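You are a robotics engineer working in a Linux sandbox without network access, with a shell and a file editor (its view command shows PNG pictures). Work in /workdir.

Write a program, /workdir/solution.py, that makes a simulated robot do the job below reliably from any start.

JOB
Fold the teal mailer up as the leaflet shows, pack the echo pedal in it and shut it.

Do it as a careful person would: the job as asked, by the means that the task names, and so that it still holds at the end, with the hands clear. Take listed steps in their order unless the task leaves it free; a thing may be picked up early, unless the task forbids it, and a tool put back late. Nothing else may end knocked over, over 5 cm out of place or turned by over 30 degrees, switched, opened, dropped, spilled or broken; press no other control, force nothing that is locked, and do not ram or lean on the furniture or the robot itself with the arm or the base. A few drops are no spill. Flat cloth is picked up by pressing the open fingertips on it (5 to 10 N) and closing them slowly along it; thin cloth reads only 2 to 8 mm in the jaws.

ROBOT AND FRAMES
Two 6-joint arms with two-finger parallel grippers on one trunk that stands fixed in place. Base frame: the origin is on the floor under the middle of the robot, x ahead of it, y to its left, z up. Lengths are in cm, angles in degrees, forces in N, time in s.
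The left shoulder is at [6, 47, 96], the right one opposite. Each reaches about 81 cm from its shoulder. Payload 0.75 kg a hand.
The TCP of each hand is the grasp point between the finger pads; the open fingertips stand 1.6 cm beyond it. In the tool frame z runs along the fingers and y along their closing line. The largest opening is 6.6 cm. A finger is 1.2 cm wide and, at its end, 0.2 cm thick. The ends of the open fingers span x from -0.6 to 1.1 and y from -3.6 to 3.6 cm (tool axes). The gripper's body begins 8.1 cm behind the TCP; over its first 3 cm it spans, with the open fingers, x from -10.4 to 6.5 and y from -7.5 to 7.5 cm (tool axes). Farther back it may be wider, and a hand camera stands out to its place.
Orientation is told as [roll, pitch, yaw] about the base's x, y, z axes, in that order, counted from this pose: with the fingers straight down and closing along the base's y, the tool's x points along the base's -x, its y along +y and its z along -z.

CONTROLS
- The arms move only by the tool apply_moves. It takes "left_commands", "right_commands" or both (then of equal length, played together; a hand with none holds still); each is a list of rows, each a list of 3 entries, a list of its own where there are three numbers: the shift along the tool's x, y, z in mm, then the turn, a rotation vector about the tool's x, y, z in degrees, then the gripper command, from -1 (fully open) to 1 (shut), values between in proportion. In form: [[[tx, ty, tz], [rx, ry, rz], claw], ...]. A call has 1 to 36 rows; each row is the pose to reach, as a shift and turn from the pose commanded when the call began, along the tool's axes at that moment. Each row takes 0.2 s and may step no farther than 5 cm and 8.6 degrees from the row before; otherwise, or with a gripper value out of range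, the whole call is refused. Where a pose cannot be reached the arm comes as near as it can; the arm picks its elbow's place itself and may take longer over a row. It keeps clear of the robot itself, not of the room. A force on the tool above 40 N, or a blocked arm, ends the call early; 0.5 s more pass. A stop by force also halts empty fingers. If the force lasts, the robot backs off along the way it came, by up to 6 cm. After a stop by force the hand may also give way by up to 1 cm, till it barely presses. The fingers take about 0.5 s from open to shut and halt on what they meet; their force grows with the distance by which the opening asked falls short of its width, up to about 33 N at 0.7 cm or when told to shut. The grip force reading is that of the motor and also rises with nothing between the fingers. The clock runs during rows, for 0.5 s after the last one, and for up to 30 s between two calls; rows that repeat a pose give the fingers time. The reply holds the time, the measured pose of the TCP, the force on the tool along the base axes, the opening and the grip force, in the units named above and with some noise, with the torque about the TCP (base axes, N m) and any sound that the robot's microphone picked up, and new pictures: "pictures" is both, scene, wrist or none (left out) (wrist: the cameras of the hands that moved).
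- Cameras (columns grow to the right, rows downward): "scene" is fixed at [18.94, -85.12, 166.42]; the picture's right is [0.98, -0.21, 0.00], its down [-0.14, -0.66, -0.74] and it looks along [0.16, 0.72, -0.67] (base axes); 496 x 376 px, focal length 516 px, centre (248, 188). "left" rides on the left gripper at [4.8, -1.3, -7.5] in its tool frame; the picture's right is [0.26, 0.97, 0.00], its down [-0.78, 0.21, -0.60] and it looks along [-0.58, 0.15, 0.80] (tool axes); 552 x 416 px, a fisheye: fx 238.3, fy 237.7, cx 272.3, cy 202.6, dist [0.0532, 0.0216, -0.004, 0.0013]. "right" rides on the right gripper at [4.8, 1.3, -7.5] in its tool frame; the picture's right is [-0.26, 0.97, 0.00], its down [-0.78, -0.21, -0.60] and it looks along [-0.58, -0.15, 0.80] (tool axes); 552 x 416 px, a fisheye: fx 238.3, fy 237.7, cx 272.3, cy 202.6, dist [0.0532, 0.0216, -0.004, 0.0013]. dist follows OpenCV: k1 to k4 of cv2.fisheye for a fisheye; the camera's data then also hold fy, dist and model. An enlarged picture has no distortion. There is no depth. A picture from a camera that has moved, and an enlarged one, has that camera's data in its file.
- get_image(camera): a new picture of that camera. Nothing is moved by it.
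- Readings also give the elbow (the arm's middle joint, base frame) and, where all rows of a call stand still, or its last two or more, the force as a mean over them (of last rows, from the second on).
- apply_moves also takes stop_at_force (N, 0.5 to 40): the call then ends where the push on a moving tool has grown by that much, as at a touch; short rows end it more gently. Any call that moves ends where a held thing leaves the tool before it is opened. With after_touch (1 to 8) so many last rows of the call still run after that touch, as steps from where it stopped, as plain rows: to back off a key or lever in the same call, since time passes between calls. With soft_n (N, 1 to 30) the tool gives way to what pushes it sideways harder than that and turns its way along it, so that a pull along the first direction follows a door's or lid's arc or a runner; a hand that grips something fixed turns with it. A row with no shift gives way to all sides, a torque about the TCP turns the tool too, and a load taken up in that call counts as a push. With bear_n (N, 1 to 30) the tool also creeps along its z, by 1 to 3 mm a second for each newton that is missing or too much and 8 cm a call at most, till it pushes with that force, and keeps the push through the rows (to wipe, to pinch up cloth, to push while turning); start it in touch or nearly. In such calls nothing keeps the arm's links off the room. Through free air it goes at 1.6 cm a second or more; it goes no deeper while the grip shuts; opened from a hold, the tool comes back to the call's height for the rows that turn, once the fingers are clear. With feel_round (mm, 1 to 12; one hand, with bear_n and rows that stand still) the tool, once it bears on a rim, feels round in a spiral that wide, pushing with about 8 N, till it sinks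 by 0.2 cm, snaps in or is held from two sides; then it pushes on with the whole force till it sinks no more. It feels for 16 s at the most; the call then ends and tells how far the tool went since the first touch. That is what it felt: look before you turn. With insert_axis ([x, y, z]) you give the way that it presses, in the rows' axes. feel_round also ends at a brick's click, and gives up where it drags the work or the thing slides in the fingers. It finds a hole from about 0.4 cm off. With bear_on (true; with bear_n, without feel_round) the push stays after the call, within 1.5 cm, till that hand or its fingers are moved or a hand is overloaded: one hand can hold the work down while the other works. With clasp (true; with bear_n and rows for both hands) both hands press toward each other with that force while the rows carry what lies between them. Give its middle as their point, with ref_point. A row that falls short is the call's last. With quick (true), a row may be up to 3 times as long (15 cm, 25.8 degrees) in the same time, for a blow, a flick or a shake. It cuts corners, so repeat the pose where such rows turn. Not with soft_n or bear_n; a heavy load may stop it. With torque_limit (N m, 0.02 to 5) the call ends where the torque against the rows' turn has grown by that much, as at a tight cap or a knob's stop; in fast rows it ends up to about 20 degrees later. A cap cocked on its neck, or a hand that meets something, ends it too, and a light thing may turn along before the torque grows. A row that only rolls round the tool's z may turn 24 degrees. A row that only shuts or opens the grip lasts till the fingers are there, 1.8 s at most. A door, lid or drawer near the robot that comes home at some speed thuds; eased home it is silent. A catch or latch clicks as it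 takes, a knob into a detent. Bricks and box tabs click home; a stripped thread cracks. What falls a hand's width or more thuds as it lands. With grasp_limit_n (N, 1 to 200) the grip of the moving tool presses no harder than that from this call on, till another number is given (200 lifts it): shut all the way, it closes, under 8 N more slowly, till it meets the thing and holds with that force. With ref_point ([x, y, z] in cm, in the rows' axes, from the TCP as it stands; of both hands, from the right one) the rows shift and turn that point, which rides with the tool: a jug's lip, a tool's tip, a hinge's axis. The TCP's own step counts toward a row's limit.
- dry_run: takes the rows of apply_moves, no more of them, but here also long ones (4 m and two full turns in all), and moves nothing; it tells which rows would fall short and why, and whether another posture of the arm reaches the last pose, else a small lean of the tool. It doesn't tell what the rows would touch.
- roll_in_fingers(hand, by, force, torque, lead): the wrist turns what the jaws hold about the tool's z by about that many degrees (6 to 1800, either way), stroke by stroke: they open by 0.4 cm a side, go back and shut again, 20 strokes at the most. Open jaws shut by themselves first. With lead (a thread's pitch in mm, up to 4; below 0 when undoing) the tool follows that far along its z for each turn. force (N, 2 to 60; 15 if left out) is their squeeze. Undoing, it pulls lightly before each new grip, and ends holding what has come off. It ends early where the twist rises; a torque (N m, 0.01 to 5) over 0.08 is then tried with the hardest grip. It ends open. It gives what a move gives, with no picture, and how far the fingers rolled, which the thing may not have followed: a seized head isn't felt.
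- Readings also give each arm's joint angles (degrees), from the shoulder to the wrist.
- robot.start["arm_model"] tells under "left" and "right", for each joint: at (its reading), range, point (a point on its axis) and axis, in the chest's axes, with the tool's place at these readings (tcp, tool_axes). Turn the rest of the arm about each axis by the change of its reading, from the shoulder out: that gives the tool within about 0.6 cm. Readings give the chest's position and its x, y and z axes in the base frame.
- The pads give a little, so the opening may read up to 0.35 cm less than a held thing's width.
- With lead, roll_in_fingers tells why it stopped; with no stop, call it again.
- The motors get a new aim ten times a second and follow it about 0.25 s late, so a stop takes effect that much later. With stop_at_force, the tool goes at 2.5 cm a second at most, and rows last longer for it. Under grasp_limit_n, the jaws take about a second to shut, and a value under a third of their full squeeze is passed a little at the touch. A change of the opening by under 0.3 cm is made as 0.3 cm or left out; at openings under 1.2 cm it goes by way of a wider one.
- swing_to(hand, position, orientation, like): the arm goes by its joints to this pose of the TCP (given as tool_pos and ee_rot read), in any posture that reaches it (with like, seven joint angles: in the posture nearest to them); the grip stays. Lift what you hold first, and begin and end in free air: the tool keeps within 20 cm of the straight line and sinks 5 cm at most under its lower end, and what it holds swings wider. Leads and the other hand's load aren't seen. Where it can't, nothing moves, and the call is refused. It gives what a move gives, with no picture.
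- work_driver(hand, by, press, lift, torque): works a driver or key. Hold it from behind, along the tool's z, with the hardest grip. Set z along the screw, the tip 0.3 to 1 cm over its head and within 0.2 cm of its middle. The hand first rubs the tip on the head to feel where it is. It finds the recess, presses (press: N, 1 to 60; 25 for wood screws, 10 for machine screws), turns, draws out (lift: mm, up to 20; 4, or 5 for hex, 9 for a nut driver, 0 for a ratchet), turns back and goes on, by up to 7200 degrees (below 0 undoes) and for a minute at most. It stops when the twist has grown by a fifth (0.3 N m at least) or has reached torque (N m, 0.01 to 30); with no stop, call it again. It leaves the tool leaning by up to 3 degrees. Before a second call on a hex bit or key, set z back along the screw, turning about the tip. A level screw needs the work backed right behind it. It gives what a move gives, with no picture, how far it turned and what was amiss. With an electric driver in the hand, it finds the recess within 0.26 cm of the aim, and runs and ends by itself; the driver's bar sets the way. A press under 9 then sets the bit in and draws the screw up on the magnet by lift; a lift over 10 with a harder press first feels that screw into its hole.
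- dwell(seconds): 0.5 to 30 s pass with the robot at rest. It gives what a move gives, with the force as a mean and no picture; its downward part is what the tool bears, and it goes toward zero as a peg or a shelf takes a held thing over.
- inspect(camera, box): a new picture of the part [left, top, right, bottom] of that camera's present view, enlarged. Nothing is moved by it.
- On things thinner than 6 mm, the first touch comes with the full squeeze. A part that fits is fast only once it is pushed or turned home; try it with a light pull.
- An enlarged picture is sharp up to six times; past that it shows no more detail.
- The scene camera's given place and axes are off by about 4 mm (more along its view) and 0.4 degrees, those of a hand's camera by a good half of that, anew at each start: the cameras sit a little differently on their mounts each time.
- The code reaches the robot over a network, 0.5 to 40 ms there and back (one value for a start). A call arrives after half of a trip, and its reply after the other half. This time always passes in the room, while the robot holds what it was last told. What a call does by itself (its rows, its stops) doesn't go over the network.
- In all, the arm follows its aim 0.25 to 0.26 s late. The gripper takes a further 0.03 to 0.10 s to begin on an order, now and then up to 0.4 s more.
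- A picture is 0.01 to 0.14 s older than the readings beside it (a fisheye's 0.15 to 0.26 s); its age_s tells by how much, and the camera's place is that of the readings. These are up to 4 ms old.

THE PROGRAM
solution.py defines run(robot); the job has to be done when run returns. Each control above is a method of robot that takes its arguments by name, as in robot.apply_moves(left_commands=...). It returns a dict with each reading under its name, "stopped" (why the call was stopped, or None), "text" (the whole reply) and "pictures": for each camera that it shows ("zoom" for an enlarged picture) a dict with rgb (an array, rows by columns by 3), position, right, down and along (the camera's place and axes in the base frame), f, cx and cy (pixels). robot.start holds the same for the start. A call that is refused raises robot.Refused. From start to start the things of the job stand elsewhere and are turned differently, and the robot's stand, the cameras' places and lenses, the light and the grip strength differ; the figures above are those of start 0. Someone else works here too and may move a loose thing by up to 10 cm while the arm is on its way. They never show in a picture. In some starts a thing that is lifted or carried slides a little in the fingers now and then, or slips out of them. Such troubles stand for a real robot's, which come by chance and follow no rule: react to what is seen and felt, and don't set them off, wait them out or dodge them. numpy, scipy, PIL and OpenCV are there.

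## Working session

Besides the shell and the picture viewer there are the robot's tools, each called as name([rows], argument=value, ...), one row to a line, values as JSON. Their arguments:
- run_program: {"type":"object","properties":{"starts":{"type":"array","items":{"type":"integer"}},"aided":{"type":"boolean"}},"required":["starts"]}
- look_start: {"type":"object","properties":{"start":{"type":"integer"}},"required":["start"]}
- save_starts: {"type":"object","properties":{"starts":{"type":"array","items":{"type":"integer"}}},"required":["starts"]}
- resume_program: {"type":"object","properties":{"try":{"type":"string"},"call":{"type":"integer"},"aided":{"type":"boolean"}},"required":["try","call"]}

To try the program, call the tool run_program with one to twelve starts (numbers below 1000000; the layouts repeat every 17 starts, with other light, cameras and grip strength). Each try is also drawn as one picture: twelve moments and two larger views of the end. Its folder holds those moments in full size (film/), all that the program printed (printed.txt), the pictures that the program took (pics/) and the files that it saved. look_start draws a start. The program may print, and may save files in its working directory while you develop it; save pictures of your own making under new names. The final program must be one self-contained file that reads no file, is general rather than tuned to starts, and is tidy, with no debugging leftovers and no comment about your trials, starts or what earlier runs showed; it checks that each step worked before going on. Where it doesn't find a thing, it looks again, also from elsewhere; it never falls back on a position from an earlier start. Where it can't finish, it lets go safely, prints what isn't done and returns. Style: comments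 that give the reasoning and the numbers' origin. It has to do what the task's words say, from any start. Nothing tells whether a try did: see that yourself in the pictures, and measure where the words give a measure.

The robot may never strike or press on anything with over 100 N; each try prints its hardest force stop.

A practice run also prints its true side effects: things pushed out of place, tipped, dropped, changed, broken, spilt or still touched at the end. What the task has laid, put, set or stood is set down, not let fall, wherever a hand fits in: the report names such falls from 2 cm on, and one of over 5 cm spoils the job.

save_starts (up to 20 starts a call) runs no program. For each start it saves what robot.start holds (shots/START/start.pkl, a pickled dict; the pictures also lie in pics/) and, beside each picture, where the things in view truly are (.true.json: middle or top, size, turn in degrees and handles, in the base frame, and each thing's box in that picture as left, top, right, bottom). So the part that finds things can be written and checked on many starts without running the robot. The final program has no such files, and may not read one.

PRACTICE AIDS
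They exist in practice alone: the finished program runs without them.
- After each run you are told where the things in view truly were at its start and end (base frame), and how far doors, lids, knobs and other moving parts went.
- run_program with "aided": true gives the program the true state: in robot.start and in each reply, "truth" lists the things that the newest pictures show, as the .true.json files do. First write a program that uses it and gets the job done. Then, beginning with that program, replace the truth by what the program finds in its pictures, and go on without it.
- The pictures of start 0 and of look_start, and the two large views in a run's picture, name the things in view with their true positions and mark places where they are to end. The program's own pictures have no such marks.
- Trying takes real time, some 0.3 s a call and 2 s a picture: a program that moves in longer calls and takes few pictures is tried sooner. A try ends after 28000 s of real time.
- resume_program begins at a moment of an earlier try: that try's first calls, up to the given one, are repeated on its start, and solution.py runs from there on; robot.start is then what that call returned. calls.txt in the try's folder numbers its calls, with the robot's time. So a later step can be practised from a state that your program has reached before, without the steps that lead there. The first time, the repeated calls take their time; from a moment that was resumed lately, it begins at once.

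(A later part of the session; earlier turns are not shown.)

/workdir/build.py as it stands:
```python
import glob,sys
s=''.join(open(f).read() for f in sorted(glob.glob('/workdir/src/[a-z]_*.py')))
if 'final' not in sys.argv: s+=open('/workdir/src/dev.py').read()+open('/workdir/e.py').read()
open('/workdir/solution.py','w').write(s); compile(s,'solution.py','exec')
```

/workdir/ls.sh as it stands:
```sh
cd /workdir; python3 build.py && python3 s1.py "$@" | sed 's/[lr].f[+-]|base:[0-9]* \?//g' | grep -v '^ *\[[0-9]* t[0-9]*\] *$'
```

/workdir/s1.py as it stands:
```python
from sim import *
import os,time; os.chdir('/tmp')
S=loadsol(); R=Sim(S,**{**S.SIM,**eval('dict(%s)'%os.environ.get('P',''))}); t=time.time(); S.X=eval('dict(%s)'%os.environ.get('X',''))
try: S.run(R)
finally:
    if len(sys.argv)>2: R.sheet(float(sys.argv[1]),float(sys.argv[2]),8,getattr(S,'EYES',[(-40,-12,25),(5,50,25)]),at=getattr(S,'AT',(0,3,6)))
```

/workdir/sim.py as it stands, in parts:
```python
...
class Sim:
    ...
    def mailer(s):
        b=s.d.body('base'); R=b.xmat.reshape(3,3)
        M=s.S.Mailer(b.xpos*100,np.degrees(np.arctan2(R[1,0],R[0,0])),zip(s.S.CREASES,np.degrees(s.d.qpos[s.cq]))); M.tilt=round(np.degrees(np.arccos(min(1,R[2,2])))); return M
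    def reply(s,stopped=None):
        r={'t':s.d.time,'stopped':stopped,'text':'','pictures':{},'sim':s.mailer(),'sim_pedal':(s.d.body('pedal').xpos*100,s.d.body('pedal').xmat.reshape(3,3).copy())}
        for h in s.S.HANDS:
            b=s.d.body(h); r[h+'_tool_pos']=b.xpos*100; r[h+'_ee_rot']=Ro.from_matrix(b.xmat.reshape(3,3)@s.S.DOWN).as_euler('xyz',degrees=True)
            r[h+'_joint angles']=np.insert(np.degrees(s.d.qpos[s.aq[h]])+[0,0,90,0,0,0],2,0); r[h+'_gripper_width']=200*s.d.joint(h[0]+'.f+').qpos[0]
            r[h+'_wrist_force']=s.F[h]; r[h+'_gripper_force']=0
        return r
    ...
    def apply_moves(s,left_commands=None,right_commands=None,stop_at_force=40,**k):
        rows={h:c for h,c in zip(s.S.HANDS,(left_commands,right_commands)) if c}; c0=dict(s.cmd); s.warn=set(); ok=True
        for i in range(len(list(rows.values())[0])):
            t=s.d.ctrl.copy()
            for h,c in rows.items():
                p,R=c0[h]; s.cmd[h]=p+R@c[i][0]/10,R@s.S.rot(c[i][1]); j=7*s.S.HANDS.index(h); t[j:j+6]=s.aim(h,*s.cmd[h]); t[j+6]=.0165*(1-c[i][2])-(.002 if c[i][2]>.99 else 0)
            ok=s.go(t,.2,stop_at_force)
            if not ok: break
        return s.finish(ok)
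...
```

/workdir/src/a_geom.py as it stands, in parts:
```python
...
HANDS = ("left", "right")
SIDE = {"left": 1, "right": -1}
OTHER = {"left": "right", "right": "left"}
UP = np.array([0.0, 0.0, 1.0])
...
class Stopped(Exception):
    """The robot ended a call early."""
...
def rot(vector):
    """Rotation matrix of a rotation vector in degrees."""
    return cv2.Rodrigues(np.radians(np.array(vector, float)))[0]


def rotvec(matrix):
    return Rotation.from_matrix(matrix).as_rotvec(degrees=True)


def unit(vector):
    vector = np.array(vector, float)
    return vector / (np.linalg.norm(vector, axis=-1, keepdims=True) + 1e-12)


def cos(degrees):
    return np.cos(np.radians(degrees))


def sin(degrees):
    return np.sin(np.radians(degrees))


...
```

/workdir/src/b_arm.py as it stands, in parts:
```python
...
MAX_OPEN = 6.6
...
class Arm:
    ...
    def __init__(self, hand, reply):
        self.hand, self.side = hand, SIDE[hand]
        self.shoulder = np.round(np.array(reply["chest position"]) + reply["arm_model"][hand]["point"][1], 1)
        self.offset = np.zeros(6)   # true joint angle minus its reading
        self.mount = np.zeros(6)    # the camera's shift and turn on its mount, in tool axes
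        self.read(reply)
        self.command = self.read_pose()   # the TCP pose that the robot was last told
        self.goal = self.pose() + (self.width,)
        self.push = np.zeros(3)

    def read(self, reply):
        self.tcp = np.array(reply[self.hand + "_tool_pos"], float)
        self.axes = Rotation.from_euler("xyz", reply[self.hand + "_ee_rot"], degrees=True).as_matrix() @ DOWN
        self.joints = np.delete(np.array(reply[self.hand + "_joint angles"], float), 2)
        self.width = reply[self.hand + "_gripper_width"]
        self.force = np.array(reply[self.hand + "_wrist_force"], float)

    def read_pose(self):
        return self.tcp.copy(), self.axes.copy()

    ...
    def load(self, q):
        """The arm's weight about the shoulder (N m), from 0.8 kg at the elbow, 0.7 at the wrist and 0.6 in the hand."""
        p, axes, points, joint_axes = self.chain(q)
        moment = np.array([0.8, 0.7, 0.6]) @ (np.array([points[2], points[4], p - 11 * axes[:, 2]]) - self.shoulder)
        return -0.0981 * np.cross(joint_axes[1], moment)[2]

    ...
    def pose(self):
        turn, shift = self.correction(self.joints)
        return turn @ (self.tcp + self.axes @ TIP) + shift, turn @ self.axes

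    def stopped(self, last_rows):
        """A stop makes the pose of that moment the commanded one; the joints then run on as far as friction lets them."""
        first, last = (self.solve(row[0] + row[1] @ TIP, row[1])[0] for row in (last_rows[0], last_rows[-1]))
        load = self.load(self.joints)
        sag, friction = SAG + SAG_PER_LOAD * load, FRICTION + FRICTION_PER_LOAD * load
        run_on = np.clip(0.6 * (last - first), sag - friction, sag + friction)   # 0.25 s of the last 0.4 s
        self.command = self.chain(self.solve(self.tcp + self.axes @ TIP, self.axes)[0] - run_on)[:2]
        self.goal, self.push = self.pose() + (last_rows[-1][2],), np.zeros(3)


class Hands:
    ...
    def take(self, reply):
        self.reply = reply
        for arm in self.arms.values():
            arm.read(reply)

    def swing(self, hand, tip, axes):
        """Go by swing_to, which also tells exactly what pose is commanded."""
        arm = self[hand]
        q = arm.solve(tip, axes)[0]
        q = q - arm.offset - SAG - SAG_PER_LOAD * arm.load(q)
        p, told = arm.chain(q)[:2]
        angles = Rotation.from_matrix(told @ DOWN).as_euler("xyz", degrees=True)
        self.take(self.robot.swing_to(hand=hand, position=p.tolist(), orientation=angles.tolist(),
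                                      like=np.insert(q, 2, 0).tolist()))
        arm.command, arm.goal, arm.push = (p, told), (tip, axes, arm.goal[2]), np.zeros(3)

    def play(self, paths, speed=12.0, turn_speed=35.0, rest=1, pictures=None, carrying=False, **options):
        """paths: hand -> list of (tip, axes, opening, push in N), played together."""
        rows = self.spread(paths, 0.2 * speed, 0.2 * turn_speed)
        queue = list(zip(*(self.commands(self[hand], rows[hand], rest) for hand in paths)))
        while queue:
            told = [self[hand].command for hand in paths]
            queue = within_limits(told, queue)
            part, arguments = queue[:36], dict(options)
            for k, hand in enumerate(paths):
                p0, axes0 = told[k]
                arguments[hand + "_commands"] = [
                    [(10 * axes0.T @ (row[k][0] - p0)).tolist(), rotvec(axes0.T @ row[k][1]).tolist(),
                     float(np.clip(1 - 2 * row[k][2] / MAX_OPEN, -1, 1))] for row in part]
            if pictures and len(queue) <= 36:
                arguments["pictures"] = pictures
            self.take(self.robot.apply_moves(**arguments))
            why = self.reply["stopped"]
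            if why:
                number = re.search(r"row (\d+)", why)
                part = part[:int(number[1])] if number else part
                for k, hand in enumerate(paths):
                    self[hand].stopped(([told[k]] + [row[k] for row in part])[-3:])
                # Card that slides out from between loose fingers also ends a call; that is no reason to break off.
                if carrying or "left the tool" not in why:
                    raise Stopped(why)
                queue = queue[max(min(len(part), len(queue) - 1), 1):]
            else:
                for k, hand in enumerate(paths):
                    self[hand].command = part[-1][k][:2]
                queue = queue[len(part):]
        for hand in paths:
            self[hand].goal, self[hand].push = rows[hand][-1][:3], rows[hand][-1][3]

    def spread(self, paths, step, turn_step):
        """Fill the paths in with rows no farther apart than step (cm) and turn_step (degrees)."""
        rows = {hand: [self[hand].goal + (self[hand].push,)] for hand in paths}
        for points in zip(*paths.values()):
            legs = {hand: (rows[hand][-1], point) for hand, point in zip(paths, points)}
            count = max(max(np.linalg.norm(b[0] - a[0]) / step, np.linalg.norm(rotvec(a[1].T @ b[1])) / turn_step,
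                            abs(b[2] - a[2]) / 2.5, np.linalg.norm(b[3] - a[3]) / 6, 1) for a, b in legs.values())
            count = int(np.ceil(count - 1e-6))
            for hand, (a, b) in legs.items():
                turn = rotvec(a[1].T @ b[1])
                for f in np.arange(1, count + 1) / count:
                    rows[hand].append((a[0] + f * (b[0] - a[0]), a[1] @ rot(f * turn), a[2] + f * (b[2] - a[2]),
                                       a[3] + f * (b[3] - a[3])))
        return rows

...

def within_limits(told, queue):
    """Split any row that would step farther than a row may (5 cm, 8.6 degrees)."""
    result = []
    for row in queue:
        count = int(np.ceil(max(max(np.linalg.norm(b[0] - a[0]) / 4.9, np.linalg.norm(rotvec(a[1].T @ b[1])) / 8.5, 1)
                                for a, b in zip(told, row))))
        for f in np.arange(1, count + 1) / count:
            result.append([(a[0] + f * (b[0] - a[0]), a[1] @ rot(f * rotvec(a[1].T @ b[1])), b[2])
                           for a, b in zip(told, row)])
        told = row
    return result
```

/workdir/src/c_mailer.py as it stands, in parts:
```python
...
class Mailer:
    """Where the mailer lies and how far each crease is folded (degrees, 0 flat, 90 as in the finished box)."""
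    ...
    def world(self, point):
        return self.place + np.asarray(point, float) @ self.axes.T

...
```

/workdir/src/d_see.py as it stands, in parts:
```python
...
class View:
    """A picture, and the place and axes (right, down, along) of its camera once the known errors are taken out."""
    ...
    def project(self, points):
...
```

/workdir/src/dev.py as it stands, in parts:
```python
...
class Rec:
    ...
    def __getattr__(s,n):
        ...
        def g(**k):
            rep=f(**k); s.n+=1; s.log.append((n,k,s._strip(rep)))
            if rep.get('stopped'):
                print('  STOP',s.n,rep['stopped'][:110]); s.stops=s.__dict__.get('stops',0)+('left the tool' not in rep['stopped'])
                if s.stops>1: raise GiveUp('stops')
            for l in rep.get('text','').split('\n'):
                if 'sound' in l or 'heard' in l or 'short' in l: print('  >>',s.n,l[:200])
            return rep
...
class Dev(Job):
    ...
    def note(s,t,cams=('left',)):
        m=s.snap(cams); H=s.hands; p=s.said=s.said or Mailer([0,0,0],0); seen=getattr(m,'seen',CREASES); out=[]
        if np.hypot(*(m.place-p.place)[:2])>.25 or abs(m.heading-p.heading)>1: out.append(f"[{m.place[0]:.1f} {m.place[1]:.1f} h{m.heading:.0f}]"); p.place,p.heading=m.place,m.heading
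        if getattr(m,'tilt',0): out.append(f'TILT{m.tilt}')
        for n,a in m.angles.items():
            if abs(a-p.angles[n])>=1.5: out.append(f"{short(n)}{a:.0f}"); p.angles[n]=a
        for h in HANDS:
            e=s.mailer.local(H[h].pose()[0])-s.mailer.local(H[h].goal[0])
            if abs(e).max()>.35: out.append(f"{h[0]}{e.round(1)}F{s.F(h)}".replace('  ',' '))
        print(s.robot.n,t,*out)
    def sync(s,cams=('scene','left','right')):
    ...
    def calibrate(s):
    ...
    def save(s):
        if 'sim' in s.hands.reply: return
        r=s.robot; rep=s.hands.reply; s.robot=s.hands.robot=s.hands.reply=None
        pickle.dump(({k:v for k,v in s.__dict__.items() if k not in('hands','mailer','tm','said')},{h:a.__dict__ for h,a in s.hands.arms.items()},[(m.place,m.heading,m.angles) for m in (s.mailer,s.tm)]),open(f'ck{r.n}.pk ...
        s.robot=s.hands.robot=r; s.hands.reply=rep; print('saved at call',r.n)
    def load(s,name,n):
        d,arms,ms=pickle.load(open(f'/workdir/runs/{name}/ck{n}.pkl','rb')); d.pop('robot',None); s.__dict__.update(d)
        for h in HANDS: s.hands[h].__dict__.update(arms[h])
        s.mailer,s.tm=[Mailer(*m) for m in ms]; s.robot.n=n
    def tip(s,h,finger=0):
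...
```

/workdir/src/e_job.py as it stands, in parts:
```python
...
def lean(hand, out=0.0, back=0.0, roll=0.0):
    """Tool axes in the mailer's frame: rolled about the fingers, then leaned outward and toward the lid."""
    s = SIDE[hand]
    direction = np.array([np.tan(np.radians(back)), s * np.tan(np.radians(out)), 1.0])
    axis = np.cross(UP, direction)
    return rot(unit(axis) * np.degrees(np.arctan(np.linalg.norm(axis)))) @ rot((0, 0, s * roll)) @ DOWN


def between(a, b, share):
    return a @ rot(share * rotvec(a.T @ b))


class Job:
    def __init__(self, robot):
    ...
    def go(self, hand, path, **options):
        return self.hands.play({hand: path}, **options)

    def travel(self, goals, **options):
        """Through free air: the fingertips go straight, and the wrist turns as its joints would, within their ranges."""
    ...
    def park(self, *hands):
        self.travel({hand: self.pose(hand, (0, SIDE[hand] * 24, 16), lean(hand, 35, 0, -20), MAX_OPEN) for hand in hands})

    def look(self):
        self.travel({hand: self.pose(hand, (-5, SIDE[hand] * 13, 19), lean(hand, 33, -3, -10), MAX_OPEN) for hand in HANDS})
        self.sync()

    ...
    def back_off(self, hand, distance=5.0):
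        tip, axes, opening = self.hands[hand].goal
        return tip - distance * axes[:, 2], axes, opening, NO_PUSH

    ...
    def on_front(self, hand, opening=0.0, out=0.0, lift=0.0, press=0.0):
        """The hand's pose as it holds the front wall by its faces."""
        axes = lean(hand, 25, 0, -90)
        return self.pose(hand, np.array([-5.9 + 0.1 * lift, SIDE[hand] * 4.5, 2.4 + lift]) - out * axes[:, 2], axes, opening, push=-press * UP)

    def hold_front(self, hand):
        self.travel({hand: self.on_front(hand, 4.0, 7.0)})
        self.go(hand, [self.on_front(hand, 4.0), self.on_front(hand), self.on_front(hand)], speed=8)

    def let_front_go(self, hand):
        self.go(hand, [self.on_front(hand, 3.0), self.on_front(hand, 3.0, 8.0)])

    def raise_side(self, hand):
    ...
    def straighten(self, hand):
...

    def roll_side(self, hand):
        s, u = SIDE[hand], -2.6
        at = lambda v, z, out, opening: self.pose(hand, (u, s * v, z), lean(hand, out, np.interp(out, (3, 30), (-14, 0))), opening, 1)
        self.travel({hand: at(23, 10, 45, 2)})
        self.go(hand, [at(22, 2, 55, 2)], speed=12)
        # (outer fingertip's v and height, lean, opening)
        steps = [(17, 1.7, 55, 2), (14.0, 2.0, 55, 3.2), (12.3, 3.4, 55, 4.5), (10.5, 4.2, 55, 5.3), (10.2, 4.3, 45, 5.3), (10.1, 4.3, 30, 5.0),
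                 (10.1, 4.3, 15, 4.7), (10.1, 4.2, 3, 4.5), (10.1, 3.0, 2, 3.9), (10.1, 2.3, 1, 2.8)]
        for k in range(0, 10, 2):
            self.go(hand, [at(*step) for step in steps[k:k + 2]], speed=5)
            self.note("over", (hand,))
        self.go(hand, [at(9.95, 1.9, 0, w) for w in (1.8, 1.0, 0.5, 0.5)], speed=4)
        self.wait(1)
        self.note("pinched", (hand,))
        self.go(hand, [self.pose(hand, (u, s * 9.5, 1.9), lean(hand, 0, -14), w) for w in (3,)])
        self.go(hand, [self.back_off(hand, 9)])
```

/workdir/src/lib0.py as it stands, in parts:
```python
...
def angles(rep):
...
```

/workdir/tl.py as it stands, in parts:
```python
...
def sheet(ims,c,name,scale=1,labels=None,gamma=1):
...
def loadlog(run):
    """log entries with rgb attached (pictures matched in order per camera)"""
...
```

```bash
cd /workdir; python3 - <<'E'
import pickle,solution as S,numpy as np
from tl import *
log=loadlog('runs/030_start10')
for i,(n,a,r) in enumerate(log):
    c=i+164; h='left'
    if 174<=c<=191:
        if n=='get_image':
            T={t['name']:t for t in r['truth']}; A=[T.get('teal mailer left '+k,{}).get('now') for k in ('outer wall','wall top','inner wall','front ear','back ear')]
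            O,W,I=A[:3]; O=O or 90
            d=lambda a:np.array([S.cos(a),S.sin(a)]); tab=np.array([9.83,.15])+5.51*d(O)+.68*d(O+W)+5.58*d(O+W+I)
            print('   ',A,T.get('teal mailer',{}).get('tilt'),'tab',tab,r['pictures']['left']['file'][-14:])
        else: print(c,r.get(h+'_gripper_width'),r.get(h+'_gripper_force'),r.get(h+'_wrist_force'),r.get(h+'_ee_rot'),r['text'].split('\n')[-1][:80] if 'chest axes' not in r['text'].split('\n')[-1] else '')
E
```

```text
    [90.3, 78.0, 33.4, 89.8, 89.9] 0 tab [3.95 3.73] s/219_left.png
175 4.59 0.3 [-0.8, -0.2, -0.4] [-2.0, -11.5, 5.3] 
    [90.1, 89.4, 54.4, 89.7, 89.6] 0 tab [5.85 1.16] s/221_left.png
177 2.64 1.4 [-0.4, -0.1, 0.0] [2.9, -11.6, 4.9] 
    [89.4, 92.6, 68.5, 89.5, 89.4] 0 tab [7.35 0.38] s/223_left.png
179 1.68 2.2 [-0.2, -0.7, 1.6] [2.9, -11.8, 4.7] stopped in row 3 (left hand): the held thing left the tool; the commanded pose i
180 1.68 3.2 [-1.6, 3.7, -0.8] [3.1, -11.7, 4.8] 
    [89.2, 73.2, 98.8, 89.5, 89.4] 0 tab [8.41 0.35] s/226_left.png
182 1.12 2.6 [1.0, -1.3, -0.1] [2.7, -12.0, 4.7] stopped in row 3 (left hand): the held thing left the tool; the commanded pose i
183 0.92 9.5 [-2.7, 5.5, -2.4] [2.8, -11.9, 4.8] 
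    [90.3, 69.8, 110.3, 89.8, 89.8] 0 tab [9.2  0.31] s/229_left.png
185 0.96 30.9 [-0.1, -1.3, -2.9] [-9.4, -8.7, 4.8] 
    [89.9, 70.2, 109.9, 89.6, 89.5] 0 tab [9.2  0.31] s/231_left.png
187 1.42 1.7 [-0.4, -0.6, -0.1] [-2.0, -11.7, 5.4] 
    [89.5, 69.2, 104.6, 89.5, 89.5] 0 tab [8.59 0.36] s/233_left.png
189 3.04 0.8 [0.9, -2.9, -2.6] [-2.3, -11.7, 5.2] 
190 3.04 0.1 [4.1, -6.3, -0.5] [-2.3, -11.1, 5.1] 
    [51.3, 48.2, 62.1, 86.8, 85.5] 0 tab [7.87 6.88] s/236_left.png
```

```bash
cd /workdir; python3 - <<'E'
s=open('src/b_arm.py').read()
old=s[s.index("    def play(self"):s.index("    def spread(self")]
new='''    def play(self, paths, speed=12.0, turn_speed=35.0, rest=1, pictures=None, carrying=False, **options):
        """paths: hand -> list of (tip, axes, opening, push in N), played together."""
        rows = self.spread(paths, 0.2 * speed, 0.2 * turn_speed)
        queue = {hand: self.commands(self[hand], rows[hand], rest) for hand in paths}
        goals = {hand: rows[hand][-1] if hand in paths else arm.goal + (arm.push,) for hand, arm in self.arms.items()}
        while any(queue.values()):
            told = {hand: arm.command for hand, arm in self.arms.items()}
            queue = within_limits(told, queue)
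            count = len(next(iter(queue.values())))
            done, arguments = min(count, 36), dict(options)
            for hand, commands in queue.items():
                p0, axes0, _ = told[hand]
                arguments[hand + "_commands"] = [
                    [(10 * axes0.T @ (p - p0)).tolist(), rotvec(axes0.T @ axes).tolist(),
                     float(np.clip(1 - 2 * opening / MAX_OPEN, -1, 1))] for p, axes, opening in commands[:done]]
            if pictures and count <= 36:
                arguments["pictures"] = pictures
            self.take(self.robot.apply_moves(**arguments))
            why = self.reply["stopped"]
            if why:
                number = re.search(r"row (\\d+)", why)
                done = int(number[1]) if number else done
                queue = {hand: queue.get(hand, [told[hand]] * count) for hand in HANDS}
                for hand, arm in self.arms.items():
                    arm.stopped(([told[hand]] + queue[hand][:done])[-3:])
                # Card that slides out from between loose fingers also ends a call; that is no reason to break off.
                if carrying or "left the tool" not in why:
                    raise Stopped(why)
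                done = max(min(done, count - 1), 1)
            else:
                for hand, commands in queue.items():
                    self[hand].command = commands[done - 1]
            queue = {hand: commands[done:] for hand, commands in queue.items()}
        for hand, goal in goals.items():
            self[hand].goal, self[hand].push = goal[:3], goal[3]

'''
s=s.replace(old,new)
s=s[:s.index("def within_limits")]+'''def within_limits(told, queue):
    """Split any row that would step farther than a row may (5 cm, 8.6 degrees)."""
    result, last = {hand: [] for hand in queue}, [told[hand] for hand in queue]
    for row in zip(*queue.values()):
        count = int(np.ceil(max(max(np.linalg.norm(b[0] - a[0]) / 4.9, np.linalg.norm(rotvec(a[1].T @ b[1])) / 8.5, 1)
                                for a, b in zip(last, row))))
        for hand, a, b in zip(queue, last, row):
            result[hand] += [(a[0] + f * (b[0] - a[0]), between(a[1], b[1], f), b[2]) for f in np.arange(1, count + 1) / count]
        last = row
    return result
'''
s=s.replace("self.command = self.read_pose()   # the TCP pose that the robot was last told","self.command = self.tcp, self.axes, MAX_OPEN   # the TCP pose and opening that the robot was last told")
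s=s.replace("self.axes)[0] - run_on)[:2]","self.axes)[0] - run_on)[:2] + (last_rows[-1][2],)")
s=s.replace("arm.command, arm.goal, arm.push = (p, told),","arm.command, arm.goal, arm.push = (p, told, arm.command[2]),")
open('src/b_arm.py','w').write(s)
s=open('src/e_job.py').read()
b='''def between(a, b, share):
    return a @ rot(share * rotvec(a.T @ b))


'''
s=s.replace(b,''); open('src/e_job.py','w').write(s)
s=open('src/a_geom.py').read(); s=s.replace("def unit(",b+"def unit("); open('src/a_geom.py','w').write(s)
s=open('src/dev.py').read()
s=s.replace("        s.mailer,s.tm=[Mailer(*m) for m in ms]","        for a in s.hands.arms.values(): a.command=tuple(a.command[:2])+(a.goal[2],)\n        s.mailer,s.tm=[Mailer(*m) for m in ms]")
s=s.replace("        for h in HANDS:\n            e=s.mailer.local","        for h in HANDS:\n            O,W,I=[m.angles[h+' '+k] for k in ('outer','top','inner')]; d=lambda a:np.array([cos(a),sin(a)])\n            if O+W+I>245 and h in cams: out.append(f\"tab{np.array([9.83,.15])+5.51*d(O)+.68*d(O+W)+5.58*d(O+W+I)} w{H[h].width:.2f} g{H.reply[h+'_gripper_force']}\")\n            e=s.mailer.local")
s=s.replace("if abs(e).max()>.35:","if abs(e).max()>.55:").replace("print('  STOP',s.n,rep['stopped'][:110])","print('  STOP',s.n,rep['stopped'][11:70])")
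open('src/dev.py','w').write(s)
E
cat > e.py <<'E'
SIM=dict(place=(39.5,2.6),heading=-2,angles={'back':84,'front':82,'left back ear':86,'right back ear':86,'left front ear':86,'right front ear':86,'left outer':40},mu_card=.9,mu_finger=1.8)
def zoom(J,h,pt,size=40):
    if 'sim' in J.hands.reply: return
    V=View(J.robot.get_image(camera=h)['pictures'][h],J.hands[h]); c=V.project(J.mailer.world(pt)); print('zoom',J.robot.n+1,c)
    J.robot.inspect(camera=h,box=[float(x) for x in (c[0]-size*1.33,c[1]-size,c[0]+size*1.33,c[1]+size)])
def roll(self,hand,z=1.6,li=-3,w=.9,dv=0,dz=0,u=-2.2):
        s = SIDE[hand]
        at = lambda v, z, out, opening: self.pose(hand, (u, s * (v+dv), z+dz), lean(hand, out, np.interp(out, (3, 30), (-13, 0))), opening, 1)
        self.travel({hand: at(23, 10, 45, 2)})
        self.go(hand, [at(22, 2, 55, 2)], speed=12)
        steps = [(17, 1.7, 55, 2), (14.0, 2.0, 55, 3.2), (12.3, 3.4, 55, 4.5), (10.5, 4.2, 55, 5.3), (10.2, 4.3, 45, 5.3), (10.1, 4.3, 30, 5.0),
                 (10.1, 4.3, 15, 4.7), (10.2, 4.2, 3, 4.5),(10.3,1.0,0,4.4),(10.1,1.0,li,2.6),(10.0,1.3,li,1.8),(10,z,li,w)]
        self.go(hand, [at(*step) for step in steps], speed=5); self.note('over',(hand,)); self.save()
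        self.go(hand,[at(10,z,0,w),at(10,0.4,0,w)],speed=2); self.note('down',(hand,))
        return at
def steps(J):
    h='left'; o='right'
    if 'sim' in J.hands.reply: J.calibrate(); J.park(*HANDS); J.hold_front(o); J.go(o,[J.on_front(o,press=10)])
    else: J.load('028_start10',164); J.straighten(h)
    at=roll(J,h)
    J.let_front_go(o); J.note('let',(h,)); J.travel({o:J.pose(o,(-2,-3,9),lean(o,35,-3,-10),MAX_OPEN)})
    zoom(J,o,(3,9,.3)); zoom(J,o,(-3,-9.2,.3)); J.save()
    p=lambda z,f=0: J.pose(o,(2.5,9.15,z),lean(o,55,-15,0),0,push=-f*UP)
    J.travel({o:J.pose(o,(2,3,9),lean(o,55,-15,0),0)}); J.go(o,[p(7),p(6)],speed=4)
    for f in (6,12,20): J.go(o,[p(5.9,f)]); J.note('press%d'%f,(h,))
    J.go(o,[p(7),J.back_off(o,8)])
    J.go(h,[at(10.5,1,0,2),at(11,1,0,3)]); J.note('open',(h,))
E
sh ls.sh
```

```text
   [5 t11] r.f+|front:29 r.f-|front:28
   [9 t24] l.f-|Linner:7 l.f+|Louter:7
9 over [39.6 2.5 h-3] TILT1 front89 back86 l.O89 l.W78 l.I103 l.fe89 l.be89 r.fe86 r.be86 tab[9.22 0.23] w0.91 g0
10 down l.W92 l.I89 tab[9.2  0.07] w0.93 g0 l[ 0.2 -0.2 0.6]F[0 1 0]
11 let tab[9.22 0.07] w0.91 g0 l[ 0.2 -0.2 0.6]F[0 0 0]
   [12 t31] r.dummy~flap=0.0
   [13 t32] r.dummy|flap:8 r.dummy~lid=0.4 r.dummy~Rwing=0.6
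   [14 t35] back|Ltop:5 l.f+|Louter:9 r.dummy|lid:13 r.dummy|Rwing:16 r.rail|lid:3 r.f+|lid:6 r.f-|lid:6 r.rail~lid=-0.0 r.rail~Rwing=0.3
15 press6 [40.8 3.3 h5] TILT4 front87 back91 lid-29 flap-26 r.wg5 tab[9.22 0.07] w1.02 g0 r[ 5.4 -2.  4.3]F[ 9 -14 19]
16 press12 TILT3 r.wg3 tab[9.22 0.07] w1.03 g0 r[ 5.2 -2.  3.8]F[ 9 -14 22]
17 press20 [40.9 3.4 h7] TILT2 lid-31 tab[9.23 0.07] w1.02 g0 r[ 5.1 -2.  3.2]F[ 8 -14 27]
   [18 t41] l.f-|Linner:5 l.rail~r.cam=0.6
19 open [40.6 3.0 h6] lid-21 l.W90 tab[9.09 0.09] w3.00 g0
```

```bash
cd /workdir; python3 - <<'E'
s=open('e.py').read()
s=s.replace("J.pose(o,(-2,-3,9),lean(o,35,-3,-10),MAX_OPEN)","J.pose(o,(-4.5,-4,10),lean(o,35,-3,-10),MAX_OPEN)")
s=s.replace("(2.5,9.15,z),lean(o,55,-15,0)","(2,9.15,z),lean(o,55,-35,-90)").replace("(2,3,9),lean(o,55,-15,0)","(0,3,9),lean(o,55,-35,-90)")
open('e.py','w').write(s)
E
sh ls.sh
```

```text
   [5 t11] r.f+|front:29 r.f-|front:28
   [9 t24] l.f-|Linner:7 l.f+|Louter:7
9 over [39.6 2.5 h-3] TILT1 front89 back86 l.O89 l.W78 l.I103 l.fe89 l.be89 r.fe86 r.be86 tab[9.22 0.23] w0.91 g0
10 down l.W92 l.I89 tab[9.2  0.07] w0.93 g0 l[ 0.2 -0.2 0.6]F[0 1 0]
11 let tab[9.22 0.07] w0.91 g0 l[ 0.2 -0.2 0.6]F[0 0 0]
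   [13 t38] l.rail~r.f-=0.6 l.rail~r.f+=0.2 r LIMIT slack17 q[150.  20. 150.]
   [14 t39] r LIMIT slack16 q[160.  10. 170.]
   [15 t41] left_front_ear|left_inner:3 left_back_ear|left_inner:4 l.f+|left_outer:8 l.f-|left_inner:10 l.rail|r.f+:117 slot11|left_inner:2 slot12|left_inner:2 slot13|left_inner:2 l.rail|r.f-:21 l.dummy|r.f+:72
  STOP 15 
GIVEUP force
```

```bash
cd /workdir; python3 - <<'E'
s=open('e.py').read()
a=s.index("    p=lambda z,f=0"); b=s.index("    J.go(h,[at(10.5")
s=s[:a]+s[b:]
open('e.py','w').write(s)
E
python3 build.py
```

```text
(no output)
```

resume_program(try="028_start10", call=164, aided=true)

```text
start 10: the program ran to its end; ended at 351 s after 22 calls; force stops 0; side effects: none; picture: runs/031_start10/film.png
truly, at the start (base frame, cm): teal mailer middle [31.6, -4.0, 74.1], turned -71.0 degrees; echo pedal middle [60.5, -25.0, 76.1], turned 32.0 degrees; teal mailer inside top [32.0, -3.9, 74.3], turned -71.0 degrees; teal mailer left back ear middle [35.7, 10.2, 74.1], turned to 0.0 degrees (shut 90.0, open 0.0); teal mailer left outer wall middle [27.5, 7.9, 74.1], turned to -0.0 degrees (shut 90.0, open 0.0); teal mailer left wall top middle [26.5, 10.8, 74.1], turned to 0.0 degrees (shut 90.0, open 0.0); teal mailer left inner wall middle [25.5, 13.7, 74.1], turned to 0.0 degrees (shut 90.0, open 0.0); teal mailer left lid wing middle [44.4, 11.8, 74.1], turned to 0.0 degrees (shut 90.0, open 0.0); teal mailer back wall middle [39.8, -1.2, 74.1], turned to -0.0 degrees (shut 90.0, open 0.0); teal mailer lid middle [47.8, 1.6, 74.1], turned to -0.0 degrees (shut 90.0, open 0.0); teal mailer left front ear middle [19.6, 4.7, 74.1], turned to -0.0 degrees (shut 90.0, open 0.0); teal mailer right inner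 wall middle [37.7, -21.7, 74.1], turned to 0.0 degrees (shut 90.0, open 0.0); teal mailer right wall top middle [36.7, -18.8, 74.1], turned to 0.0 degrees (shut 90.0, open 0.0); teal mailer front wall middle [23.4, -6.8, 74.1], turned to 0.0 degrees (shut 90.0, open 0.0); teal mailer right outer wall middle [35.7, -15.9, 74.1], turned to -0.0 degrees (shut 90.0, open 0.0); teal mailer right front ear middle [27.5, -18.2, 74.1], turned to -0.0 degrees (shut 90.0, open 0.0)
truly, at the end (base frame, cm): teal mailer middle [39.8, 2.3, 74.1], turned -92.0 degrees; echo pedal middle [60.5, -25.0, 76.1], turned 32.0 degrees; teal mailer inside top [40.2, 2.3, 74.3], turned -92.0 degrees; teal mailer left front ear middle [36.8, 12.0, 76.8], turned to 89.5 degrees (shut 90.0, open 0.0); teal mailer left outer wall middle [40.1, 12.2, 76.9], turned to 89.6 degrees (shut 90.0, open 0.0); teal mailer left inner wall middle [40.1, 11.5, 77.1], turned to 103.3 degrees (shut 90.0, open 0.0); teal mailer left wall top middle [40.1, 11.9, 79.7], turned to 75.7 degrees (shut 90.0, open 0.0); teal mailer left back ear middle [43.7, 11.7, 77.0], turned to 89.5 degrees (shut 90.0, open 0.0); teal mailer front wall middle [33.9, 2.5, 76.9], turned to 89.5 degrees (shut 90.0, open 0.0); teal mailer right front ear middle [36.2, -7.3, 76.8], turned to 84.4 degrees (shut 90.0, open 0.0); teal mailer lid middle [46.7, 2.1, 85.3], turned to 0.9 degrees (shut 90.0, open 0.0); teal mailer back wall middle [46.0, 2.1, 76.9], turned to 84.2 degrees (shut 90.0, open 0.0); teal mailer left lid wing middle [47.0, 12.8, 85.5], turned to 1.5 degrees (shut 90.0, open 0.0); teal mailer right lid wing middle [46.4, -8.6, 85.5], turned to 0.0 degrees (shut 90.0, open 0.0); teal mailer right back ear middle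 [43.1, -7.3, 77.0], turned to 89.4 degrees (shut 90.0, open 0.0); teal mailer tuck flap middle [47.4, 2.1, 93.4], turned to -0.0 degrees (shut 90.0, open 0.0)
truly, parts that move: teal mailer left back ear turns from 90 (shut) to 0 (open) degrees: 0 at the start, 0 to 89.5 on the way, 89.5 at the end; teal mailer left outer wall turns from 90 (shut) to 0 (open) degrees: -0 at the start, -0 to 89.9 on the way, 89.6 at the end; teal mailer left wall top turns from 90 (shut) to 0 (open) degrees: 0 at the start, 0 to 75.9 on the way, 75.7 at the end; teal mailer left inner wall turns from 90 (shut) to 0 (open) degrees: 0 at the start, 0 to 106.6 on the way, 103.3 at the end; teal mailer left lid wing turns from 90 (shut) to 0 (open) degrees: 0 at the start, 0 to 8.3 on the way, 1.5 at the end; teal mailer back wall turns from 90 (shut) to 0 (open) degrees: -0 at the start, -0 to 92.3 on the way, 84.2 at the end; teal mailer lid turns from 90 (shut) to 0 (open) degrees: -0 at the start, -0.6 to 6.3 on the way, 0.9 at the end; teal mailer left front ear turns from 90 (shut) to 0 (open) degrees: -0 at the start, -0 to 89.6 on the way, 89.5 at the end
168 back [39.4 2.6 h-2] TILT3 front92 back92 lid6 l.O39 l.fe86 l.be88 l.wg8 r.fe84 r.be89
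170 left front90 back84 lid1 l.be86 l.wg2
  STOP 173 row 35 (left hand): the held thing left the tool; the comma
175 over l.O90 l.W74 l.I107 l.fe90 l.be90 tab[9.19 0.27] w0.96 g4.2
saved at call 175
177 down [39.7 2.5 h-3] l.W76 l.I104 tab[9.19 0.25] w0.92 g2.9 l[ 0.5 -0.2 0.7]F[2 0 3]
179 let [39.8 2.3 h-2] tab[9.2  0.25] w0.92 g2.6 l[ 0.4 -0.5 0.7]F[ 3 -1 2] r[0.1 0.2 0.7]F[-1 -1 -2]
zoom 182 [313.17 146.85]
zoom 184 [127.88 155.95]
saved at call 184
186 open tab[9.07 0.25] w3.04 g0.2 r[0.2 0.2 0.8]F[ 3 3 -1]
```

```bash
cd /workdir; ls runs/031_start10/pics/*.png | tail -6; python3 - <<'E'
from tl import *
fs=sorted(glob.glob('runs/031_start10/pics/*.png'))[-5:-1]
sheet(fs,2,'m1.png',.9)
E
```

```text
runs/031_start10/pics/224_left.png
runs/031_start10/pics/226_right.png
runs/031_start10/pics/227_zoom.png
runs/031_start10/pics/228_right.png
runs/031_start10/pics/229_zoom.png
runs/031_start10/pics/231_left.png
```

View /workdir/m1.png

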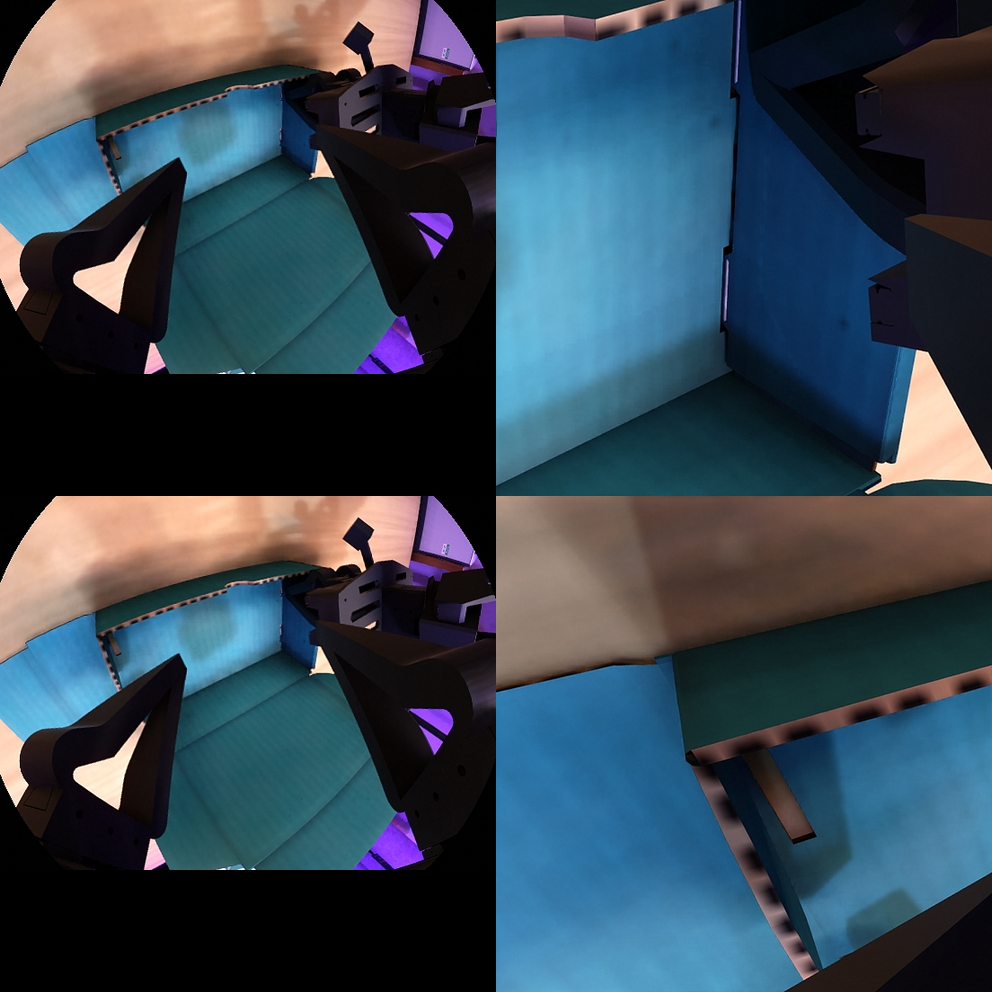

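```bash
cd /workdir
python3 - <<'E'
s=open('src/e_job.py').read()
s=s[:s.index("    def roll_side")]+'''    def roll_side(self, hand):
        s, u = SIDE[hand], -2.2
        at = lambda v, z, out, opening: self.pose(hand, (u, s * v, z), lean(hand, out, np.interp(out, (3, 30), (-13, 0))), opening, 1)
        self.travel({hand: at(23, 10, 45, 2)})
        self.go(hand, [at(22, 2, 55, 2)], speed=12)
        # (outer fingertip's v and height, lean, opening)
        steps = [(17, 1.7, 55, 2), (14.0, 2.0, 55, 3.2), (12.3, 3.4, 55, 4.5), (10.5, 4.2, 55, 5.3), (10.2, 4.3, 45, 5.3), (10.1, 4.3, 30, 5.0),
                 (10.1, 4.3, 15, 4.7), (10.2, 4.2, 3, 4.5), (10.3, 1.0, 0, 4.4), (10.1, 1.0, -3, 2.6), (10.0, 1.4, -3, 1.6)]
        self.go(hand, [at(*step) for step in steps], speed=5)
        self.note("over", (hand,))
        self.pinch_side(hand)

    def pinch_side(self, hand):
        s, u = SIDE[hand], -2.2
        astride = lambda z, opening=0.0, press=0.0: self.pose(hand, (u, s * 9.5, z), lean(hand, 0, -13), opening, push=-press * UP)
        self.go(hand, [astride(1.8)] * 6, grasp_limit_n=8)
        self.note("pinched", (hand,))
        self.go(hand, [astride(1.4, 0, 8), astride(0.8, 0, 16)], speed=1.5, rest=3)
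        self.note("slid", (hand,))
        self.go(hand, [astride(1.2), astride(1.2, 2.5), astride(1.2, 2.5), astride(7.5, 2.5)], grasp_limit_n=200)
        self.note("open", (hand,))
        top = lambda z, press=0.0: self.pose(hand, (-1.5, s * 9.25, z), lean(hand, 0, -15), push=-press * UP)
        self.go(hand, [top(7.5), top(7.5), top(6.3), top(5.8, 10)], speed=4, rest=3)
        self.note("pressed", (hand,))
        self.go(hand, [top(6.0), top(10)])
        self.note("seated", (hand,))
'''
open('src/e_job.py','w').write(s)
s=open('sim.py').read()
s=s.replace("s.warn=set(); ok=True\n","s.warn=set(); ok=True\n        if 'grasp_limit_n' in k:\n            for h in rows: s.m.actuator_forcerange[7*s.S.HANDS.index(h)+6]=np.array([-2,2])*min(33,k['grasp_limit_n'])\n")
open('sim.py','w').write(s)
E
cat > e.py <<'E'
SIM=dict(place=(39.5,2.6),heading=-2,angles={'back':84,'front':82,'left back ear':86,'right back ear':86,'left front ear':86,'right front ear':86,'left outer':40},mu_card=.9,mu_finger=1.8)
def steps(J):
    h='left'; o='right'
    if 'sim' in J.hands.reply: J.calibrate(); J.park(*HANDS); J.hold_front(o); J.go(o,[J.on_front(o,press=10)]); J.roll_side(h); return
    J.load('028_start10',164)
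    for h in HANDS:
        if h=='right': J.park(h); J.hold_front(OTHER[h]); J.raise_side(h); J.save()
        J.straighten(h); J.roll_side(h); J.let_front_go(OTHER[h]); J.look(); J.save()
E
sh ls.sh
```

```text
   [5 t11] r.f+|front:29 r.f-|front:28
   [9 t23] l.f-|Linner:9 l.f+|Louter:8 Ltab0|base:3 Ltab1|base:3
9 over [39.6 2.4 h-3] front87 back86 l.O89 l.W78 l.I94 l.fe89 l.be89 r.fe86 r.be86 tab[8.38 0.31] w1.62 g0
   [10 t25] Lfront_ear|Linner:4 Lback_ear|Linner:4
10 pinched l.W82 l.I99 tab[9.24 0.19] w0.86 g0
11 slid l.W96 l.I85 tab[9.24 0.02] w0.85 g0
12 open l.W91 l.I89 tab[9.09 0.08] w2.50 g0
   [13 t33] l.f+|Ltop:6 l.f-|Ltop:6
13 pressed l.O90 l.W95 l.I84 tab[9.09 0.02] w-0.15 g0
14 seated l.W93 l.I86 tab[9.09 0.05] w-0.15 g0
```

resume_program(try="028_start10", call=164, aided=true)

```text
start 10: the program ran to its end; ended at 422 s after 63 calls; force stops 0; side effects: none; picture: runs/032_start10/film.png
truly, at the start (base frame, cm): teal mailer middle [31.6, -4.0, 74.1], turned -71.0 degrees; echo pedal middle [60.5, -25.0, 76.1], turned 32.0 degrees; teal mailer inside top [32.0, -3.9, 74.3], turned -71.0 degrees; teal mailer left back ear middle [35.7, 10.2, 74.1], turned to 0.0 degrees (shut 90.0, open 0.0); teal mailer left outer wall middle [27.5, 7.9, 74.1], turned to -0.0 degrees (shut 90.0, open 0.0); teal mailer left wall top middle [26.5, 10.8, 74.1], turned to 0.0 degrees (shut 90.0, open 0.0); teal mailer left inner wall middle [25.5, 13.7, 74.1], turned to 0.0 degrees (shut 90.0, open 0.0); teal mailer left lid wing middle [44.4, 11.8, 74.1], turned to 0.0 degrees (shut 90.0, open 0.0); teal mailer back wall middle [39.8, -1.2, 74.1], turned to -0.0 degrees (shut 90.0, open 0.0); teal mailer lid middle [47.8, 1.6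, 74.1], turned to -0.0 degrees (shut 90.0, open 0.0); teal mailer left front ear middle [19.6, 4.7, 74.1], turned to -0.0 degrees (shut 90.0, open 0.0); teal mailer right inner wall middle [37.7, -21.7, 74.1], turned to 0.0 degrees (shut 90.0, open 0.0); teal mailer right wall top middle [36.7, -18.8, 74.1], turned to 0.0 degrees (shut 90.0, open 0.0); teal mailer front wall middle [23.4, -6.8, 74.1], turned to 0.0 degrees (shut 90.0, open 0.0); teal mailer right outer wall middle [35.7, -15.9, 74.1], turned to -0.0 degrees (shut 90.0, open 0.0); teal mailer right front ear middle [27.5, -18.2, 74.1], turned to -0.0 degrees (shut 90.0, open 0.0)
truly, at the end (base frame, cm): teal mailer middle [40.0, 3.0, 74.1], turned -91.0 degrees; echo pedal middle [60.5, -25.0, 76.1], turned 32.0 degrees; teal mailer inside top [40.4, 3.0, 74.3], turned -91.0 degrees; teal mailer left inner wall middle [40.2, 14.9, 80.0], turned to 61.4 degrees (shut 90.0, open 0.0); teal mailer left lid wing middle [47.3, 13.6, 85.5], turned to -1.4 degrees (shut 90.0, open 0.0); teal mailer right lid wing middle [46.9, -7.8, 85.5], turned to 1.4 degrees (shut 90.0, open 0.0); teal mailer right wall top middle [39.9, -6.5, 79.8], turned to 69.6 degrees (shut 90.0, open 0.0); teal mailer left wall top middle [40.2, 17.0, 78.1], turned to 42.9 degrees (shut 90.0, open 0.0); teal mailer left front ear middle [36.8, 12.7, 76.8], turned to 85.5 degrees (shut 90.0, open 0.0); teal mailer tuck flap middle [47.9, 2.9, 93.4], turned to -0.0 degrees (shut 90.0, open 0.0); teal mailer right inner wall middle [39.9, -6.1, 77.2], turned to 108.6 degrees (shut 90.0, open 0.0); teal mailer right outer wall middle [39.9, -6.9, 76.9], turned to 89.8 degrees (shut 90.0, open 0.0); teal mailer left outer wall middle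 [40.2, 14.9, 75.9], turned to 40.4 degrees (shut 90.0, open 0.0); teal mailer left back ear middle [43.8, 12.6, 77.0], turned to 85.4 degrees (shut 90.0, open 0.0); teal mailer right back ear middle [43.5, -6.6, 77.0], turned to 89.5 degrees (shut 90.0, open 0.0); teal mailer lid middle [47.1, 2.9, 85.3], turned to 1.1 degrees (shut 90.0, open 0.0)
truly, parts that move: teal mailer left back ear turns from 90 (shut) to 0 (open) degrees: 0 at the start, 0 to 89.5 on the way, 85.4 at the end; teal mailer left outer wall turns from 90 (shut) to 0 (open) degrees: -0 at the start, -0 to 89.8 on the way, 40.4 at the end; teal mailer left wall top turns from 90 (shut) to 0 (open) degrees: 0 at the start, 0 to 72.8 on the way, 42.9 at the end; teal mailer left inner wall turns from 90 (shut) to 0 (open) degrees: 0 at the start, 0 to 108 on the way, 61.4 at the end; teal mailer left lid wing turns from 90 (shut) to 0 (open) degrees: 0 at the start, -1.5 to 8.3 on the way, -1.4 at the end; teal mailer back wall turns from 90 (shut) to 0 (open) degrees: -0 at the start, -0 to 92.3 on the way, 83.5 at the end; teal mailer lid turns from 90 (shut) to 0 (open) degrees: -0 at the start, -0.6 to 6.5 on the way, 1.1 at the end; teal mailer left front ear turns from 90 (shut) to 0 (open) degrees: -0 at the start, -0 to 89.6 on the way, 85.5 at the end
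168 back [39.5 2.6 h-2] TILT2 front92 back92 lid6 l.O39 l.fe88 l.be88 l.wg8 r.fe84 r.be89
170 left front90 back84 lid1 l.fe86 l.be86 l.wg2
  STOP 173 row 34 (left hand): the held thing left the tool; the comma
175 over l.O90 l.W72 l.I101 l.fe90 l.be90 tab[8.48 0.35] w1.49 g6.0
177 pinched l.I103 tab[8.64 0.34] w1.32 g5.4
179 slid l.W70 l.I108 tab[8.96 0.32] w1.12 g5.6
181 open l.O51 l.W43 l.I62 l.fe86 l.be86
183 pressed l.O28 l.W50 l.I76 l[-0.2 0.1 -0.7]F[-1 2 -2]
185 seated l.O40 l.W43 l.I62
190 sync [39.40 2.77 h-1.2] front85 back82 lid1 l.O40 l.W43 l.I62 l.fe86 l.be86 l.wg1 r.fe84 r.be89
saved at call 190
196 under [40.5 3.6 h-2] TILT8 front82 back80 r.O2 l[0.6 0.3 0.1]F[ 1 7 -2] r[ 0.8 -0.7 0.3]F[ 2 -10 -1]
200 raised [40.1 3.1 h-0] front89 r.O78 r.W7 r.I6 r.fe88 l[ 0.6 -0.2 0.9]F[ 0 4 13] r[0.1 0. 0.8]F[-1 -1 -1]
202 rest r.O40 r.W1 r.I1 r.fe85 l[ 0.6 -0.2 0.9]F[ 0 5 13] r[0.2 0.2 0.7]F[ 3 1 -1]
saved at call 202
206 back TILT2 front91 back92 lid5 l.be88 r.wg9 l[ 0.6 -0.3 0.9]F[ 0 4 13] r[0.5 0. 1.1]F[ 7 2 -1]
208 left front89 back84 lid1 l.be86 l.wg-2 r.wg2 l[ 0.6 -0.3 0.9]F[-1 4 13] r[0.1 0.1 0.8]F[ 0 1 -1]
212 over r.O90 r.W80 r.I86 r.fe90 l[ 0.6 -0.2 0.9]F[ 1 4 13] tab[7.83 0.36] w1.75 g6.6 r[0.9 0.3 1.3]F[4 1 0]
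214 pinched l[ 0.6 -0.2 0.9]F[ 1 4 13] tab[7.97 0.36] w1.65 g6.4 r[0.6 0.4 0.8]F[ 6 6 -1]
216 slid r.I88 l[ 0.5 -0.3 0.9]F[ 1 4 12] tab[7.98 0.36] w1.82 g8.1 r[0.4 0.5 0.8]F[ 5 4 10]
218 open r.W70 r.I109 l[ 0.5 -0.3 0.9]F[ 0 3 12] tab[9.05 0.32] w2.51 g0.1 r[0.1 0.2 0.8]F[-2 -3 -2]
220 pressed l[ 0.5 -0.3 0.9]F[ 0 3 12] tab[9.03 0.32] w0.00 g24.6
222 seated l[ 0.5 -0.3 0.9]F[ 0 3 13] tab[9.02 0.32] w0.00 g24.8 r[0.1 0.3 0.9]F[4 5 0]
227 sync [40.07 2.99 h-0.7] front89 back84 lid1 l.O40 l.W43 l.I61 l.fe86 l.be85 l.wg-1 r.O90 r.W70 r.I109 r.fe90? r.be90 r.wg1
saved at call 227
```

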